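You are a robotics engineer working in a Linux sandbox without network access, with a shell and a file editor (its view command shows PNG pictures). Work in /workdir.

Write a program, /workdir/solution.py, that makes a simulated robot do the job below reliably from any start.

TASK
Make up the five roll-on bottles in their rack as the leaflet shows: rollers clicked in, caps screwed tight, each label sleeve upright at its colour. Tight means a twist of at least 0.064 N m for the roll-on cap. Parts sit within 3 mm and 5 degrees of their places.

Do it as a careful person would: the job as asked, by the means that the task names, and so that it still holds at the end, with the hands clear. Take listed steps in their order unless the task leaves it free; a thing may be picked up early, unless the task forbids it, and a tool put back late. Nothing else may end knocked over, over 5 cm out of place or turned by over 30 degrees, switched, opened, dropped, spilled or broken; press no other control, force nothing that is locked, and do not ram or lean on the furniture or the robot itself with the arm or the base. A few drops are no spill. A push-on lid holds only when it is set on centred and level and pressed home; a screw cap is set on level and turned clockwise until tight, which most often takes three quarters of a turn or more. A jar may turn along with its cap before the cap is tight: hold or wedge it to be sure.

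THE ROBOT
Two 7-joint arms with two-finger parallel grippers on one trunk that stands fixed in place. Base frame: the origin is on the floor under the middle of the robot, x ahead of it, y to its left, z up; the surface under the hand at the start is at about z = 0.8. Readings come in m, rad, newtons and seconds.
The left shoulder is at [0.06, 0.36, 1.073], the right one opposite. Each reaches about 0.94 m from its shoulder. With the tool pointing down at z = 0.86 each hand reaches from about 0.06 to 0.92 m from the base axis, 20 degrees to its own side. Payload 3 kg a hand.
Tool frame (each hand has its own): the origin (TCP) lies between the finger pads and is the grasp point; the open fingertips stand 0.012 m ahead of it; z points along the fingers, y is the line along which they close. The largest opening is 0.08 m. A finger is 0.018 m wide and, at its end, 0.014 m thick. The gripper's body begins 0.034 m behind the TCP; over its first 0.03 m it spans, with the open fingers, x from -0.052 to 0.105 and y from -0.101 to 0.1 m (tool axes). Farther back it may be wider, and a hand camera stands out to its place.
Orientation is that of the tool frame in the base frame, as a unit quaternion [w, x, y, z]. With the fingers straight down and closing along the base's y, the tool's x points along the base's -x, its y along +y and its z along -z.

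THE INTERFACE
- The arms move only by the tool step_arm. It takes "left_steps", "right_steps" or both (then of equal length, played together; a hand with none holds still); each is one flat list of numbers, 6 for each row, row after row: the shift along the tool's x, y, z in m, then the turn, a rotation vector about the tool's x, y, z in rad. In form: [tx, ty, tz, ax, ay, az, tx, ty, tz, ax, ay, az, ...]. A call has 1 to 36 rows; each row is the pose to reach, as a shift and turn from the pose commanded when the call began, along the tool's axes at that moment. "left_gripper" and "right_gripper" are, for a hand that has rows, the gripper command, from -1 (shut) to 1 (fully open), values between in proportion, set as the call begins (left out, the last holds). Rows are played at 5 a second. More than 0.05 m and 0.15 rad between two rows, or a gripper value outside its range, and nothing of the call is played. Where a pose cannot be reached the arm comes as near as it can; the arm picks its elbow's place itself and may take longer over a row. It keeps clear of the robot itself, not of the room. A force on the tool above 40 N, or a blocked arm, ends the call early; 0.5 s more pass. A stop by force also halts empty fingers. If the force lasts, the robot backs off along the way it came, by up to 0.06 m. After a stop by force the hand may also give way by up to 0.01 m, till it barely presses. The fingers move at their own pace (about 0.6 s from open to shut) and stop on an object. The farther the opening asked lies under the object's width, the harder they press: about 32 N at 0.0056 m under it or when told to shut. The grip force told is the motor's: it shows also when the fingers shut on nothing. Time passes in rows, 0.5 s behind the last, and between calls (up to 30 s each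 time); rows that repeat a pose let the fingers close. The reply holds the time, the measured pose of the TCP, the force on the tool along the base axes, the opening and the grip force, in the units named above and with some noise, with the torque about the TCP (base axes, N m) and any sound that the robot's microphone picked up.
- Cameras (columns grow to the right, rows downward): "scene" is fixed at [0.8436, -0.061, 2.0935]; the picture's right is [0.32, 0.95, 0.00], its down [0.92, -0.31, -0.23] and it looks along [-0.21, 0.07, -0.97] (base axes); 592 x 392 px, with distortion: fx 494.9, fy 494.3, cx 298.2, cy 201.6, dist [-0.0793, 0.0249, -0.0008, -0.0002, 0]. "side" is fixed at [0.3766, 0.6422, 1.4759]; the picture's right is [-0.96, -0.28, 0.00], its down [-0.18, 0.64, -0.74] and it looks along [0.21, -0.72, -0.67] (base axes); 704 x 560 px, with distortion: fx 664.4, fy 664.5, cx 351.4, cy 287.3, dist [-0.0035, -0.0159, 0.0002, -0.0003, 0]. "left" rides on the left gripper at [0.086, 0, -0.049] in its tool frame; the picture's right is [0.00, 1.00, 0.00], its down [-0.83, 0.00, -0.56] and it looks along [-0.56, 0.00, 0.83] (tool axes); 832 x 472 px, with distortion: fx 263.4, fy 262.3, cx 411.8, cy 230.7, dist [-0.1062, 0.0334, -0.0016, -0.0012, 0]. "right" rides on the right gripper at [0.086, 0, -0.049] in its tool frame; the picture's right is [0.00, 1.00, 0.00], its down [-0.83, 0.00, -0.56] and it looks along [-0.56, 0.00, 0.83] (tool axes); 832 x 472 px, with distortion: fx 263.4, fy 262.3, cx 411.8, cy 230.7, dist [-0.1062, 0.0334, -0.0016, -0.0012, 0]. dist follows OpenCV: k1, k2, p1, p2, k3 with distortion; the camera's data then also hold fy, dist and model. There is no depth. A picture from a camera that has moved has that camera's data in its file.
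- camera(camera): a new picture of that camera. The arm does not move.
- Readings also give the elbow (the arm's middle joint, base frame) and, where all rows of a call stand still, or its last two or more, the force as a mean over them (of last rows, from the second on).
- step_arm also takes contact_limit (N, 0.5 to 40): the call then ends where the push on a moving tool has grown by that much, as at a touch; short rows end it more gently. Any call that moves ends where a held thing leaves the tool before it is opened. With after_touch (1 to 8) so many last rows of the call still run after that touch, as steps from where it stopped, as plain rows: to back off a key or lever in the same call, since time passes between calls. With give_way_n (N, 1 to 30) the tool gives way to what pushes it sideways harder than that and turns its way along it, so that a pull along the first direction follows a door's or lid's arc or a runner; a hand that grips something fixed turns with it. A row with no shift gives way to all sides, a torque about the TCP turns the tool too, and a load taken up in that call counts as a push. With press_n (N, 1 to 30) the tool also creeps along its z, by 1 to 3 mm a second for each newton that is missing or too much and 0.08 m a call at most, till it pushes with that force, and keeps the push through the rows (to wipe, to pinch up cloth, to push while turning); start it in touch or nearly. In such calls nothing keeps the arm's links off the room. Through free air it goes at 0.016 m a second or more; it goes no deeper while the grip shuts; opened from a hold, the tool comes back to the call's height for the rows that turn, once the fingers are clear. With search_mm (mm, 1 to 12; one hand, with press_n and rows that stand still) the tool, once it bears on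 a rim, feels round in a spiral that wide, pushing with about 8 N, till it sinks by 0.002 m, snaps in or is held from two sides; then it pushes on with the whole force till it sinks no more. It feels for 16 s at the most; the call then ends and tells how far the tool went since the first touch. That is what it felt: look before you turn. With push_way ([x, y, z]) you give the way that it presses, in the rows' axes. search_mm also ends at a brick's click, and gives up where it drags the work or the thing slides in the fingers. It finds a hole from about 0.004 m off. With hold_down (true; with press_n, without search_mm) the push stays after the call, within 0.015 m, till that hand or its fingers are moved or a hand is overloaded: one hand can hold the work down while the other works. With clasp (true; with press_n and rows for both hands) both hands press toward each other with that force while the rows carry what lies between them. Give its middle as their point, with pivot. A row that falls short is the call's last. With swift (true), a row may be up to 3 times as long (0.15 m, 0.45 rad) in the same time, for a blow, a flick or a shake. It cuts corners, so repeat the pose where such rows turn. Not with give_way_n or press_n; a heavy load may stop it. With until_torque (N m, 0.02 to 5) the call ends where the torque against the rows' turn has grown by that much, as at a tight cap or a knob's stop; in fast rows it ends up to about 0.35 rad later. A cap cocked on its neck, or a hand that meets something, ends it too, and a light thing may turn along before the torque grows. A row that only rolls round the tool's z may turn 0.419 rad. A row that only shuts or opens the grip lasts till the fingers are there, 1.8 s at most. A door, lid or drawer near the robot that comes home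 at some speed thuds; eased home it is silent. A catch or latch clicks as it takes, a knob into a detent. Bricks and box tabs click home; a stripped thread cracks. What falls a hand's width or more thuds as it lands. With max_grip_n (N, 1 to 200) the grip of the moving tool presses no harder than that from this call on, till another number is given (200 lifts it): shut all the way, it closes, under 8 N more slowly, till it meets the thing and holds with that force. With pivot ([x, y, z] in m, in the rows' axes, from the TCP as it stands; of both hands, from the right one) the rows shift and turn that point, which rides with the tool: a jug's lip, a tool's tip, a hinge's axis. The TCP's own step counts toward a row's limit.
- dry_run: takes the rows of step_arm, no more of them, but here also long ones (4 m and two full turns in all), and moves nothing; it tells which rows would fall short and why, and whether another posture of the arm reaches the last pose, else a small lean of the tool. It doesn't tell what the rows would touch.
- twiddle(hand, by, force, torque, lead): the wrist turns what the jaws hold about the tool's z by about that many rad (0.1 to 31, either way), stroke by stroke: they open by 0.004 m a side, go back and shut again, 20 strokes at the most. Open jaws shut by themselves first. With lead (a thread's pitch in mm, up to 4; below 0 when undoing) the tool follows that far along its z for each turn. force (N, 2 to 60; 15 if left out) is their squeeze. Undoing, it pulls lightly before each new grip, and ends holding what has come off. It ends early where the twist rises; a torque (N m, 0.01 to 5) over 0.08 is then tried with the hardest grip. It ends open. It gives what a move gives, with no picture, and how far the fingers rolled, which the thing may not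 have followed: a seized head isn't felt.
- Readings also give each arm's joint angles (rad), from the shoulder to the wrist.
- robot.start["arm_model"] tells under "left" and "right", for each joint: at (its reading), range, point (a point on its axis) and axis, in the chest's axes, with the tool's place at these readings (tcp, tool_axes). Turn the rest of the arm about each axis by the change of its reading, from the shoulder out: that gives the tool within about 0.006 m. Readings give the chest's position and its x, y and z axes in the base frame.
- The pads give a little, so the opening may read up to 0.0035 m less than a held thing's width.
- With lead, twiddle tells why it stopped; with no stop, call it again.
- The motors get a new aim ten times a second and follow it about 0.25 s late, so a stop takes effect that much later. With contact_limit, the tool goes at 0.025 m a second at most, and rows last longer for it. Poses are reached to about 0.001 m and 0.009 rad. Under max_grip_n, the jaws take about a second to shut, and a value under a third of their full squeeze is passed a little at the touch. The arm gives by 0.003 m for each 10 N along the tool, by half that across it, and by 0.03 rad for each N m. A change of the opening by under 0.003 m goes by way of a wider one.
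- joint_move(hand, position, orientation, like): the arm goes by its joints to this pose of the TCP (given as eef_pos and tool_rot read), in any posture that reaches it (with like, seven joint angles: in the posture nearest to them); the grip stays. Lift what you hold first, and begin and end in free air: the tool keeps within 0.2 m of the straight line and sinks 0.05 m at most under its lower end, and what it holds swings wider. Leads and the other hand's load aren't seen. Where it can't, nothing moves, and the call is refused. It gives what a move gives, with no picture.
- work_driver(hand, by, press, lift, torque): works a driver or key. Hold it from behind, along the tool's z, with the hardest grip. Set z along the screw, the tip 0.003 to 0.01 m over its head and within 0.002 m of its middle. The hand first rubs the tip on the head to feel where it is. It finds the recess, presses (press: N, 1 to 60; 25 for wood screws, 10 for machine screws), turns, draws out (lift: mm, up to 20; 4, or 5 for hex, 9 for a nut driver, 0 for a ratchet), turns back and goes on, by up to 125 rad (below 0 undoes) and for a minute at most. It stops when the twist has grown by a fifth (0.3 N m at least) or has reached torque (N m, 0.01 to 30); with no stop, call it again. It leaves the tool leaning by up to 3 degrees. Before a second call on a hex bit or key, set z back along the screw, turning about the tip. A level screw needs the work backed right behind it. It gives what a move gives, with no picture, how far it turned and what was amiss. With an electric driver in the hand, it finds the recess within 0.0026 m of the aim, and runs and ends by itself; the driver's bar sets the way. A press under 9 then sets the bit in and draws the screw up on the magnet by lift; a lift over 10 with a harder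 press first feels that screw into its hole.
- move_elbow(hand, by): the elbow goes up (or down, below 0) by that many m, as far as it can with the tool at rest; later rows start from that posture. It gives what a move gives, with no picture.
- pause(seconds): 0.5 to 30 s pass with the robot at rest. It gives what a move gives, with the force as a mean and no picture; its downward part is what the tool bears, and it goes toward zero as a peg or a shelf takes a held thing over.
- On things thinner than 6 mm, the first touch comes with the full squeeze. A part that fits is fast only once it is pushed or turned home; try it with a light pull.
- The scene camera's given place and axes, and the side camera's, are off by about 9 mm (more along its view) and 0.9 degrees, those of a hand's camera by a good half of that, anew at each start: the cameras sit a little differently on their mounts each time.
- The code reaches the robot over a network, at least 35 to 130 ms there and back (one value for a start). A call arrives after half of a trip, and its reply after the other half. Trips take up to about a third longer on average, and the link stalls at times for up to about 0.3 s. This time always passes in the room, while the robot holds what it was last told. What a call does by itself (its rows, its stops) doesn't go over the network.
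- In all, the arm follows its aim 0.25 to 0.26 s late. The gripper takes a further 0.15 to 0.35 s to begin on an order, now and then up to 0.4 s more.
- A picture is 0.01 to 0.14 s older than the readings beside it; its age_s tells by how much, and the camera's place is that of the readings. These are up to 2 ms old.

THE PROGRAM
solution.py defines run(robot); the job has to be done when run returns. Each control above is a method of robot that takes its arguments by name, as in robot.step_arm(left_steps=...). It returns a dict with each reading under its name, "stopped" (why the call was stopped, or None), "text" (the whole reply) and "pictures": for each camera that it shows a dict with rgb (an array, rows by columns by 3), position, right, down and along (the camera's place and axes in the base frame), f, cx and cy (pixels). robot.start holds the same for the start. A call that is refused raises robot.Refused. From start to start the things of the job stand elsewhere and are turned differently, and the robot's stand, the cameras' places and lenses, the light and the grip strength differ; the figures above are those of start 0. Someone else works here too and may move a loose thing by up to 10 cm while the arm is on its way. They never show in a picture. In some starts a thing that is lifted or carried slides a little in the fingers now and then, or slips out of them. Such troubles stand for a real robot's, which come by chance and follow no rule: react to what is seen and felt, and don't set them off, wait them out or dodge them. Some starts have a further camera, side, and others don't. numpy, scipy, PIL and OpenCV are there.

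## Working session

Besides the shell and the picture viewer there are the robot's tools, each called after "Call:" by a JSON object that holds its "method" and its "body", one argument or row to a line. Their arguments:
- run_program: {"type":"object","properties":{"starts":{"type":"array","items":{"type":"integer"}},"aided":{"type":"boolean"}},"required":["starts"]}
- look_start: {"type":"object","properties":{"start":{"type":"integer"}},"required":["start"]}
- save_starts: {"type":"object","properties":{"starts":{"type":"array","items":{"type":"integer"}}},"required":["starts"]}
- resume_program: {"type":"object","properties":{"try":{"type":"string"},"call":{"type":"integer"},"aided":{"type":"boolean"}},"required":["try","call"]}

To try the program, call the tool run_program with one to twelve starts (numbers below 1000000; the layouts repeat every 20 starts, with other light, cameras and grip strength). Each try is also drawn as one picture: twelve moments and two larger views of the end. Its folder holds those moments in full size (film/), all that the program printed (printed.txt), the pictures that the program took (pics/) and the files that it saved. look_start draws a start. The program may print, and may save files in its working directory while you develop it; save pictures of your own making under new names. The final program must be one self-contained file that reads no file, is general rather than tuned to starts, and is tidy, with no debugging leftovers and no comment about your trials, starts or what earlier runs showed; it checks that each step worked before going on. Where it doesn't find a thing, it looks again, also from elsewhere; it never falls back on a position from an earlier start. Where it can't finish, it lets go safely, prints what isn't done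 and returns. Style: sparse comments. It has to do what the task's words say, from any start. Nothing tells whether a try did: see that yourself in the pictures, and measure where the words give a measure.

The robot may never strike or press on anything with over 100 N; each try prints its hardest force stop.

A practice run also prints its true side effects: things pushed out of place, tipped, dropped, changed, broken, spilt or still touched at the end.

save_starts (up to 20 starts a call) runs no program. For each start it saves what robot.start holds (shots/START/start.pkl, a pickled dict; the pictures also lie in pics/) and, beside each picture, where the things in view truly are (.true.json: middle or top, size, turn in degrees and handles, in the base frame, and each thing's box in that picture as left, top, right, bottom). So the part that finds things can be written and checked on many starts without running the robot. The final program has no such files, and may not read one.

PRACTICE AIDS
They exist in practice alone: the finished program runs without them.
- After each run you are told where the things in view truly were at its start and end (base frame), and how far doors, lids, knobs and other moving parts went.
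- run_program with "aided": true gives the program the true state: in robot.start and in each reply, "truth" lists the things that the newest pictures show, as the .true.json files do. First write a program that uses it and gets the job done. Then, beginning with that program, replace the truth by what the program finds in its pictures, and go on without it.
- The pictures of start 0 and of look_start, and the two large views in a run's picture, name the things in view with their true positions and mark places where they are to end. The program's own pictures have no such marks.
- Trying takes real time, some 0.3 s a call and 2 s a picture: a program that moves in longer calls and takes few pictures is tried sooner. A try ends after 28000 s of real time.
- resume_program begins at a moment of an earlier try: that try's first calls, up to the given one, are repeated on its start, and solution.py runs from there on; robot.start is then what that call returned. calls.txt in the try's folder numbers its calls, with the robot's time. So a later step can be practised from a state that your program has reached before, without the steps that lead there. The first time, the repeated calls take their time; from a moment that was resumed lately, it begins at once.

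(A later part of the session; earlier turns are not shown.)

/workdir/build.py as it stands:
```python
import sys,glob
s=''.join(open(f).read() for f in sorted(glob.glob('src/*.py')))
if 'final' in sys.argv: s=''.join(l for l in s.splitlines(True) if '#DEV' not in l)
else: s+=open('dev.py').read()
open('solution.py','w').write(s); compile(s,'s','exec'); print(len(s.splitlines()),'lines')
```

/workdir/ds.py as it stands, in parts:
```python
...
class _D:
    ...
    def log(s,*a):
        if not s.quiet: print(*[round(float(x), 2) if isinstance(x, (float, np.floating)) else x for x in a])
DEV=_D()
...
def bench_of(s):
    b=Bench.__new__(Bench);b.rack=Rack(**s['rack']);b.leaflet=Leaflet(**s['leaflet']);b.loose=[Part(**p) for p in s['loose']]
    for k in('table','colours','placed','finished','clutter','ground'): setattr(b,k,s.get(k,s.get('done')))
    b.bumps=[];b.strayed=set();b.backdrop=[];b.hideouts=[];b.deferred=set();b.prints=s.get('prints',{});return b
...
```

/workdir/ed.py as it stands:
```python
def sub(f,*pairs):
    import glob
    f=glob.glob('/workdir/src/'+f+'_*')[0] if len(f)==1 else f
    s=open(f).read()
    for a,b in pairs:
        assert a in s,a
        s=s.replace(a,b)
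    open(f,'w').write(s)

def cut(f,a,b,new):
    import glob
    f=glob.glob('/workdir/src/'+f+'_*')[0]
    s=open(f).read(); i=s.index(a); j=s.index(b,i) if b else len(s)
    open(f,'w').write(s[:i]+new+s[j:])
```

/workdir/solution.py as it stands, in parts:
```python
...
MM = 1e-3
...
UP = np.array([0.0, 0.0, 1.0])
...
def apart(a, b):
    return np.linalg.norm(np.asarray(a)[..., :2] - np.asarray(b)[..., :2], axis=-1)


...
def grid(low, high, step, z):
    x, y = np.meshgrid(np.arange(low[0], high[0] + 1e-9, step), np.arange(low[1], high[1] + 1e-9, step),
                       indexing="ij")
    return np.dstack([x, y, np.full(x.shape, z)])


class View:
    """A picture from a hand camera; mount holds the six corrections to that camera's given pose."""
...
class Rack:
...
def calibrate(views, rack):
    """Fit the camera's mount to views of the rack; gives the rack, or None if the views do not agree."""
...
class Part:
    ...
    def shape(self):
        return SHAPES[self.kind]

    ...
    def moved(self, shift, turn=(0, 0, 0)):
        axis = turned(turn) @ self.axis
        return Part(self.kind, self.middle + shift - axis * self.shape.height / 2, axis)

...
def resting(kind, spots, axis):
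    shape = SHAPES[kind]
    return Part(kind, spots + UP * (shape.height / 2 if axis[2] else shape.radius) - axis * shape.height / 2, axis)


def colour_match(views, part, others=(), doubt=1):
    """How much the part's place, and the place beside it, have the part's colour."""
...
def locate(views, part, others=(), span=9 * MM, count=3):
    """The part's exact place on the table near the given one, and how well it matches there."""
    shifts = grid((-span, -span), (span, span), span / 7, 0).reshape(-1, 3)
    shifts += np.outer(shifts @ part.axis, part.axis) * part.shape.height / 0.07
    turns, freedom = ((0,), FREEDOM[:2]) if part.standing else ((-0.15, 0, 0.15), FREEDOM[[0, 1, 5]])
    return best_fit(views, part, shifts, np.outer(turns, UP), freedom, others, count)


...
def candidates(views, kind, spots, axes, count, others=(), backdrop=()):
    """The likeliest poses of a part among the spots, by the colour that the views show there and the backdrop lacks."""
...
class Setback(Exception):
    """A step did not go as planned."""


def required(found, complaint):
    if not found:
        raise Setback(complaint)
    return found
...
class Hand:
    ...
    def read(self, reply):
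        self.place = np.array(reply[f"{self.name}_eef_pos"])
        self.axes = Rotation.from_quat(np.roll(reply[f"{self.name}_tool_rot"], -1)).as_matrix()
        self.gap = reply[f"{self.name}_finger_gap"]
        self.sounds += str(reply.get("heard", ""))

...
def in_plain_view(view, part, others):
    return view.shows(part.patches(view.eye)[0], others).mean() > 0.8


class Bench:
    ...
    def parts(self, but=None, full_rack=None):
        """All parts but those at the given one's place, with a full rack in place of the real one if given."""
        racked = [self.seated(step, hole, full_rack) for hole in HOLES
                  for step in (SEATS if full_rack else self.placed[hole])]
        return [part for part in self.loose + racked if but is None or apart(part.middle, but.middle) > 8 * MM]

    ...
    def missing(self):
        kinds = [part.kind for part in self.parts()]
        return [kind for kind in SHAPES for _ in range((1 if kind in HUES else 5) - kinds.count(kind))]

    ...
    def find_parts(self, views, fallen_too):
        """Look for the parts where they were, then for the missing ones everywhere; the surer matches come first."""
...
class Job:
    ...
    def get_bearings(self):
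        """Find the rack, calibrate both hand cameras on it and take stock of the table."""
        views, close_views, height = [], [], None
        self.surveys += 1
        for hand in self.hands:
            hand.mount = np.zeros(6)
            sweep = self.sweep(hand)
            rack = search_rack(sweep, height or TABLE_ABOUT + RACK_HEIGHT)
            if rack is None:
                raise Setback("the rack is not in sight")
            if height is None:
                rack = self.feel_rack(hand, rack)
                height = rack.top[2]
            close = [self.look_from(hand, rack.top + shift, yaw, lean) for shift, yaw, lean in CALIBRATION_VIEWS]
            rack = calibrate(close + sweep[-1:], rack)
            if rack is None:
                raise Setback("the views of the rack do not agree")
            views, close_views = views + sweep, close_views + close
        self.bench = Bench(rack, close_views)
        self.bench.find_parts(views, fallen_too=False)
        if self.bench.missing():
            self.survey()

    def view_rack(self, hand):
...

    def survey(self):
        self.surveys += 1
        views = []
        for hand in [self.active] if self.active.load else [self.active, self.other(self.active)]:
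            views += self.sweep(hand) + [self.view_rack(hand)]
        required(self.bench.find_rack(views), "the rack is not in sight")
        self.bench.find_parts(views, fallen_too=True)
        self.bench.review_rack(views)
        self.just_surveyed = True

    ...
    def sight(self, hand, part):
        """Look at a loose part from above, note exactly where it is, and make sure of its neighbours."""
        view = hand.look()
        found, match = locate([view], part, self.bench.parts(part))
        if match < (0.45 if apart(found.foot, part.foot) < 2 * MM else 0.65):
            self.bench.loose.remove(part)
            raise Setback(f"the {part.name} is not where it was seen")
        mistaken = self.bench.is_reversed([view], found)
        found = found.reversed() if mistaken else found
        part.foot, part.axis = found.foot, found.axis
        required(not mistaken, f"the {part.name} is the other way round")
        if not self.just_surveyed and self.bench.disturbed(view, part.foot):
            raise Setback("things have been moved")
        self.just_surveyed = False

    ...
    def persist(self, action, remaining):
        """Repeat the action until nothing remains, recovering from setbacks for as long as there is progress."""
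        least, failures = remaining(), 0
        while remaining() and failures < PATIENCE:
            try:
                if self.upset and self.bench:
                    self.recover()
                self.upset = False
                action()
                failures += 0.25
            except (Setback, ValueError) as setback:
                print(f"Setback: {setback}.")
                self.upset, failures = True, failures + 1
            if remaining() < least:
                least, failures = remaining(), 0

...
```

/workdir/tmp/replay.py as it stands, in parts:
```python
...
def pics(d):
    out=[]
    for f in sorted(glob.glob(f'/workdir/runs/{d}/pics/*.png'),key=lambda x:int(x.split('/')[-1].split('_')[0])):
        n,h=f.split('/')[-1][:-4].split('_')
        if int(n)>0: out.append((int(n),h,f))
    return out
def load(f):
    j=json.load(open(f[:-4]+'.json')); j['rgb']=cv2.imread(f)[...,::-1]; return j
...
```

View /workdir/tmp/sheet.png

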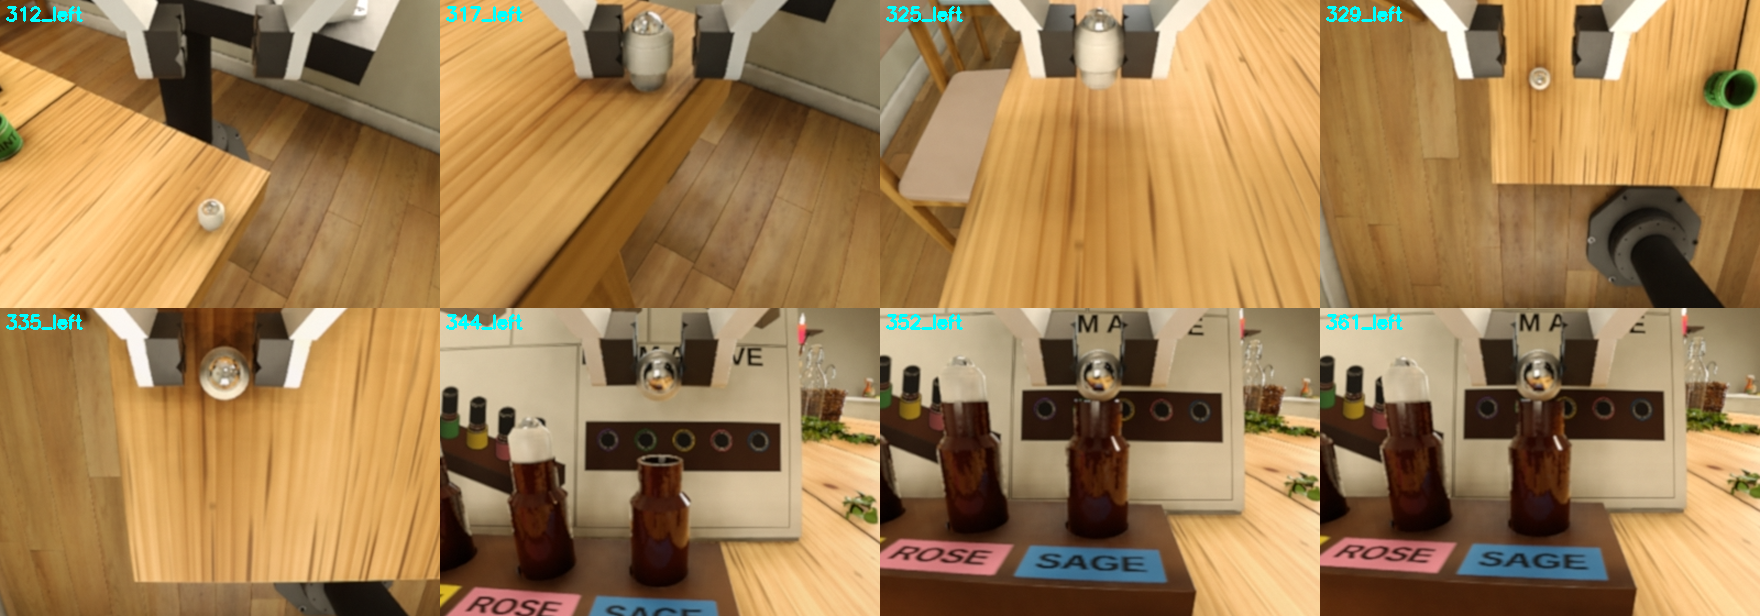

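View /workdir/tmp/ends_s.png

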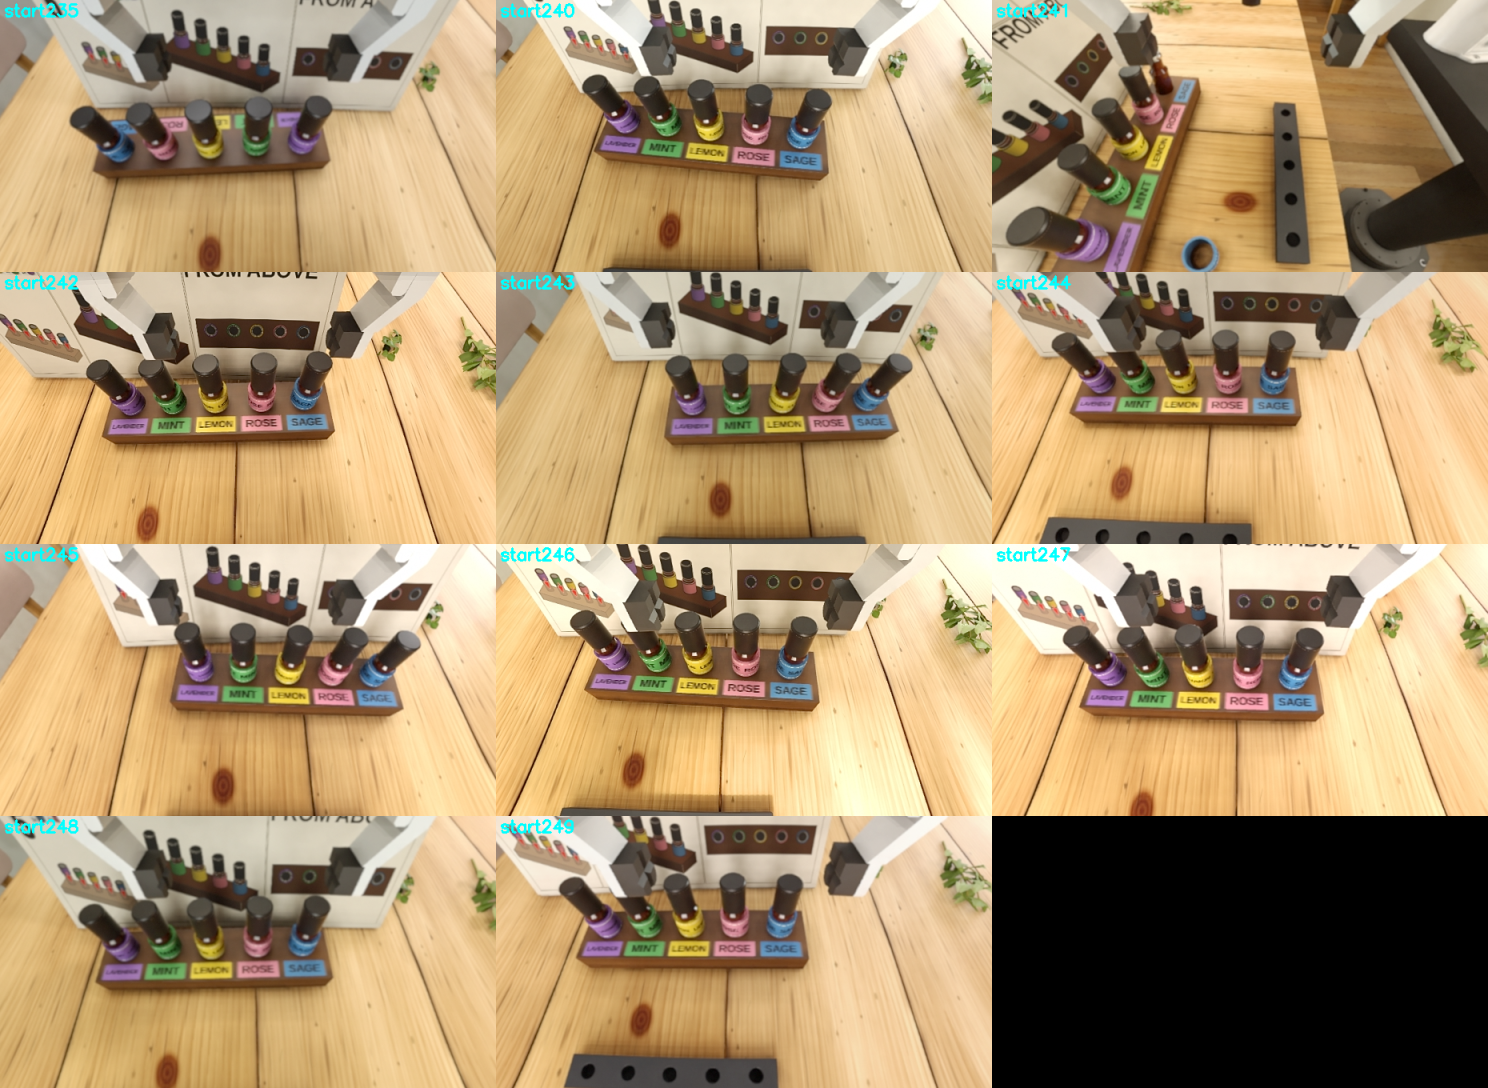

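```bash
cd /workdir && python - <<'E'
exec(open('ed.py').read())
sub('g',('''        if self.bench.missing():
            self.survey()
''','''        if self.bench.missing():
            self.survey(fallen_too=False)
'''),('def survey(self):','def survey(self, fallen_too=True):'),('self.bench.find_parts(views, fallen_too=True)','self.bench.find_parts(views, fallen_too)'),
('''        if match < (0.45 if apart(found.foot, part.foot) < 2 * MM else 0.65):
''','''        if not part.standing:
            rival = Part(part.kind, part.middle - UP * part.shape.radius)
            rival, rival_match = locate([view], rival, self.bench.parts(part), 12 * MM)
            if rival_match > max(match + 0.1, 0.8):
                part.foot, part.axis = rival.foot, rival.axis
                raise Setback(f"the {part.name} stands upright after all")
        if match < (0.45 if apart(found.foot, part.foot) < 2 * MM else 0.65):
'''))
E
python build.py final && python lint.py && cp solution.py tmp/final_v11.py
cat > tmp/q.py <<'E'
exec(open('ds.py').read())
import sys
DEV.quiet=True;cv2.setNumThreads(1)
for d in sys.argv[1:]:
    f=open(f'{d}/log.pkl','rb');k=-1;S=None;fresh=False
    files=[x for x in sorted(glob.glob(f'{d}/pics/*.png'),key=lambda x:int(x.split('/')[-1].split('_')[0])) if '/000_' not in x and '_scene' not in x]
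    out=[]
    while True:
        try: r=pickle.load(f)
        except EOFError: break
        if r[0]!='pic': S=r[2];fresh=True;continue
        k+=1
        if not fresh or k>=len(files): continue
        fresh=False;_,n,h,pic,off,m,gap,pl,ax,load=r;b=bench_of(S)
        for p in b.loose:
            if not p.standing and not load and gap<.078 and apart(p.middle,pl)<.025:
                v=View({**pic,'rgb':cv2.imread(files[k])[...,::-1]},off,m,gap)
                a=locate([v],p,b.parts(p))[1];c=locate([v],Part(p.kind,p.middle-UP*p.shape.radius),b.parts(p),12*MM)[1]
                out.append('%s %.2f/%.2f%s'%(p.kind[:3],a,c,' FLIP@%d'%n if c>max(a+.1,.8) else ''))
    print(d[5:8],d[-3:],*out,sep=' | ',flush=True)
E
cat > tmp/q2.py <<'E'
exec(open('/workdir/tmp/replay.py').read())
P=pics('043_start241');m=np.zeros(6)
V=[View(load(p[2]),np.zeros(3),m,.08) for p in P[:8]]
print(calibrate(V[3:]+V[2:3],Rack(np.array([.722,.103,.828]),np.radians(-93))))
g=lambda n,gap=.08:View(load(next(p[2] for p in P if p[0]==n)),np.zeros(3),m,gap)
T=Part('roller',np.array([.56,.45,.8]));v=g(312,.031)
print('close: standing',locate([v],T.moved([.004,.003,0]),(),12*MM)[1],'lying',[round(locate([v],resting('roller',T.foot,s*np.array([np.sin(2.61),np.cos(2.61),0])))[1],2) for s in(1,-1)])
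for name,W in(('first',V[:3]),('second',[g(n) for n in(65,68,70,73)])):
    print(name,locate(W,T,count=1)[1],colour_match(W,T,(),8),[in_plain_view(w,T,()) for w in W])
    spots=grid((0.4,-0.6),(0.92,0.62),4*MM,.8).reshape(-1,3);spots=spots[apart(spots,T.foot)<.03]
    print([((c.foot*1e3).round(),round(locate(W,c,count=1)[1],2)) for c in candidates(W,'roller',spots,[UP],2)])
E
export OMP_NUM_THREADS=1 SOL=/workdir/tmp/final_v11.py; (timeout 50 python - runs/038_* < tmp/q.py & (timeout 30 python - < tmp/q2.py; timeout 25 python - runs/037_* < tmp/q.py); wait)
```

```text
1602 lines
unused globals {'run', 'SLEEVE', 'hole'}
unused attrs {'__init__'}
unknown attrs set()
long lines []
038 | 142 | bot 1.23/0.68 | bot 1.14/0.57
038 | 143 | bot 1.11/0.52 | bot 0.85/0.57 | rol 1.06/0.83 | rol 1.06/0.87
Rack(top=array([0.72210308, 0.10287059, 0.828     ]), yaw=np.float64(-1.622468551678223))
close: standing 1.1688311688311688 lying [np.float64(0.72), np.float64(0.65)]
first 0.5844155844155844 (np.float64(0.4365728627080503), np.float64(0.13686274290084838)) [np.True_, np.True_, np.False_]
[(array([560., 452., 800.]), np.float64(0.52)), (array([588., 456., 800.]), np.float64(0.32))]
second 0.32982890125747266 (np.float64(0.3574930259159633), np.float64(0.2348235321044922)) [np.True_, np.True_, np.True_, np.False_]
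[(array([568., 464., 800.]), np.float64(0.4)), (array([532., 460., 800.]), np.float64(0.3))]
038 | 145 | bot 0.96/0.53 | bot 1.11/0.62 | rol 0.41/0.27 | rol 0.00/0.00
038 | 146
038 | 147 | bot 1.06/0.72 | rol 1.06/0.87 | rol 1.07/1.11
037 | 140 | cap 0.86/0.45 | cap 1.07/0.50
037 | 141 | rol 1.07/0.65 | rol 1.16/0.80
037 | 142
038 | 149 | rol 0.87/0.69 | rol 1.11/0.83 | cap 1.17/0.55 | cap 1.09/0.50
037 | 144 | rol 1.12/0.95 | rol 1.00/1.06
038 | 150 | rol 1.10/0.92 | rol 1.01/0.83 | gre 0.87/0.59 | gre 1.17/0.72
038 | 151 | rol 1.05/0.74 | rol 1.10/0.83
037 | 147 | bot 1.01/0.76 | bot 1.08/0.51 | bot 1.14/0.71 | bot 1.11/0.83 | bot 1.03/0.76 | bot 1.12/0.67 | bot 1.12/0.73
037 | 148 | rol 0.90/0.84 | rol 1.06/1.05
038 | 152 | bot 0.85/0.42 | bot 0.83/0.64 | rol 0.98/0.84 | rol 1.01/0.80 | rol 0.96/0.00
037 | 153 | cap 1.14/0.54 | cap 1.11/0.56
038 | 154 | bot 0.64/0.52 | bot 0.87/0.67 | bot 1.07/0.65 | rol 1.00/0.70
037 | 156 | rol 0.81/0.87 | rol 1.17/0.94 | cap 1.14/0.54 | cap 1.05/0.47
038 | 155 | rol 1.01/1.00 | rol 0.96/1.00 | cap 1.11/0.44
038 | 157 | rol 0.84/0.78 | rol 1.03/0.00
037 | 158 | bot 1.00/0.57 | bot 1.06/0.68 | bot 1.00/0.76 | rol 1.06/0.87 | rol 1.05/0.00
037 | 159 | rol 0.96/0.89 | rol 1.13/0.87
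```

```bash
cd /workdir && python - <<'E'
exec(open('ed.py').read())
sub('g',('self.survey(fallen_too=False)','self.survey()'),('def survey(self, fallen_too=True):','def survey(self):'),('self.bench.find_parts(views, fallen_too)','self.bench.find_parts(views, fallen_too=True)'),
('max(match + 0.1, 0.8)','max(match + 0.15, 0.8)'),('raise Setback(f"the {part.name} stands upright after all")','raise Correction(f"the {part.name} stands upright after all")'),
('self.upset, failures = True, failures + 1','self.upset, failures = not isinstance(setback, Correction), failures + 1'))
sub('e',('''    """A step did not go as planned."""
''','''    """A step did not go as planned."""


class Correction(Setback):
    """A close look has corrected what is known: this calls for a new plan, but not for a new survey."""
'''))
E
python build.py final && python lint.py && cp solution.py tmp/final_v11.py && diff tmp/final_v10.py solution.py
cat > tmp/q2.py <<'E'
exec(open('/workdir/tmp/replay.py').read())
from types import SimpleNamespace as N
v=View(load(next(p[2] for p in pics('043_start241') if p[0]==312)),np.zeros(3),np.zeros(6),.031)
p=resting('roller',np.array([.56,.45,.8]),np.array([np.sin(2.61),np.cos(2.61),0]))
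j=Job.__new__(Job);j.bench=N(parts=lambda p:[],loose=[p]);j.just_surveyed=True;j.upset=False;done=[]
j.persist(lambda:(j.sight(N(look=lambda:v),p),done.append(1)),lambda:1-len(done));print(p,done,j.upset)
E
SOL=/workdir/solution.py python - < tmp/q2.py
```

```text
1606 lines
unused globals {'run', 'hole', 'SLEEVE'}
unused attrs {'__init__'}
unknown attrs set()
long lines []
624a625,628
> class Correction(Setback):
>     """A close look has corrected what is known: this calls for a new plan, but not for a new survey."""
> 
> 
1199a1204,1209
>         if not part.standing:
>             rival = Part(part.kind, part.middle - UP * part.shape.radius)
>             rival, rival_match = locate([view], rival, self.bench.parts(part), 12 * MM)
>             if rival_match > max(match + 0.15, 0.8):
>                 part.foot, part.axis = rival.foot, rival.axis
>                 raise Correction(f"the {part.name} stands upright after all")
1557c1567
<                 self.upset, failures = True, failures + 1
---
>                 self.upset, failures = not isinstance(setback, Correction), failures + 1
Setback: the roller stands upright after all.
Traceback (most recent call last):
  File "<stdin>", line 6, in <module>
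  File "<string>", line 1563, in persist
  File "<stdin>", line 6, in <lambda>
  File "<string>", line 1213, in sight
AttributeError: 'types.SimpleNamespace' object has no attribute 'is_reversed'
```

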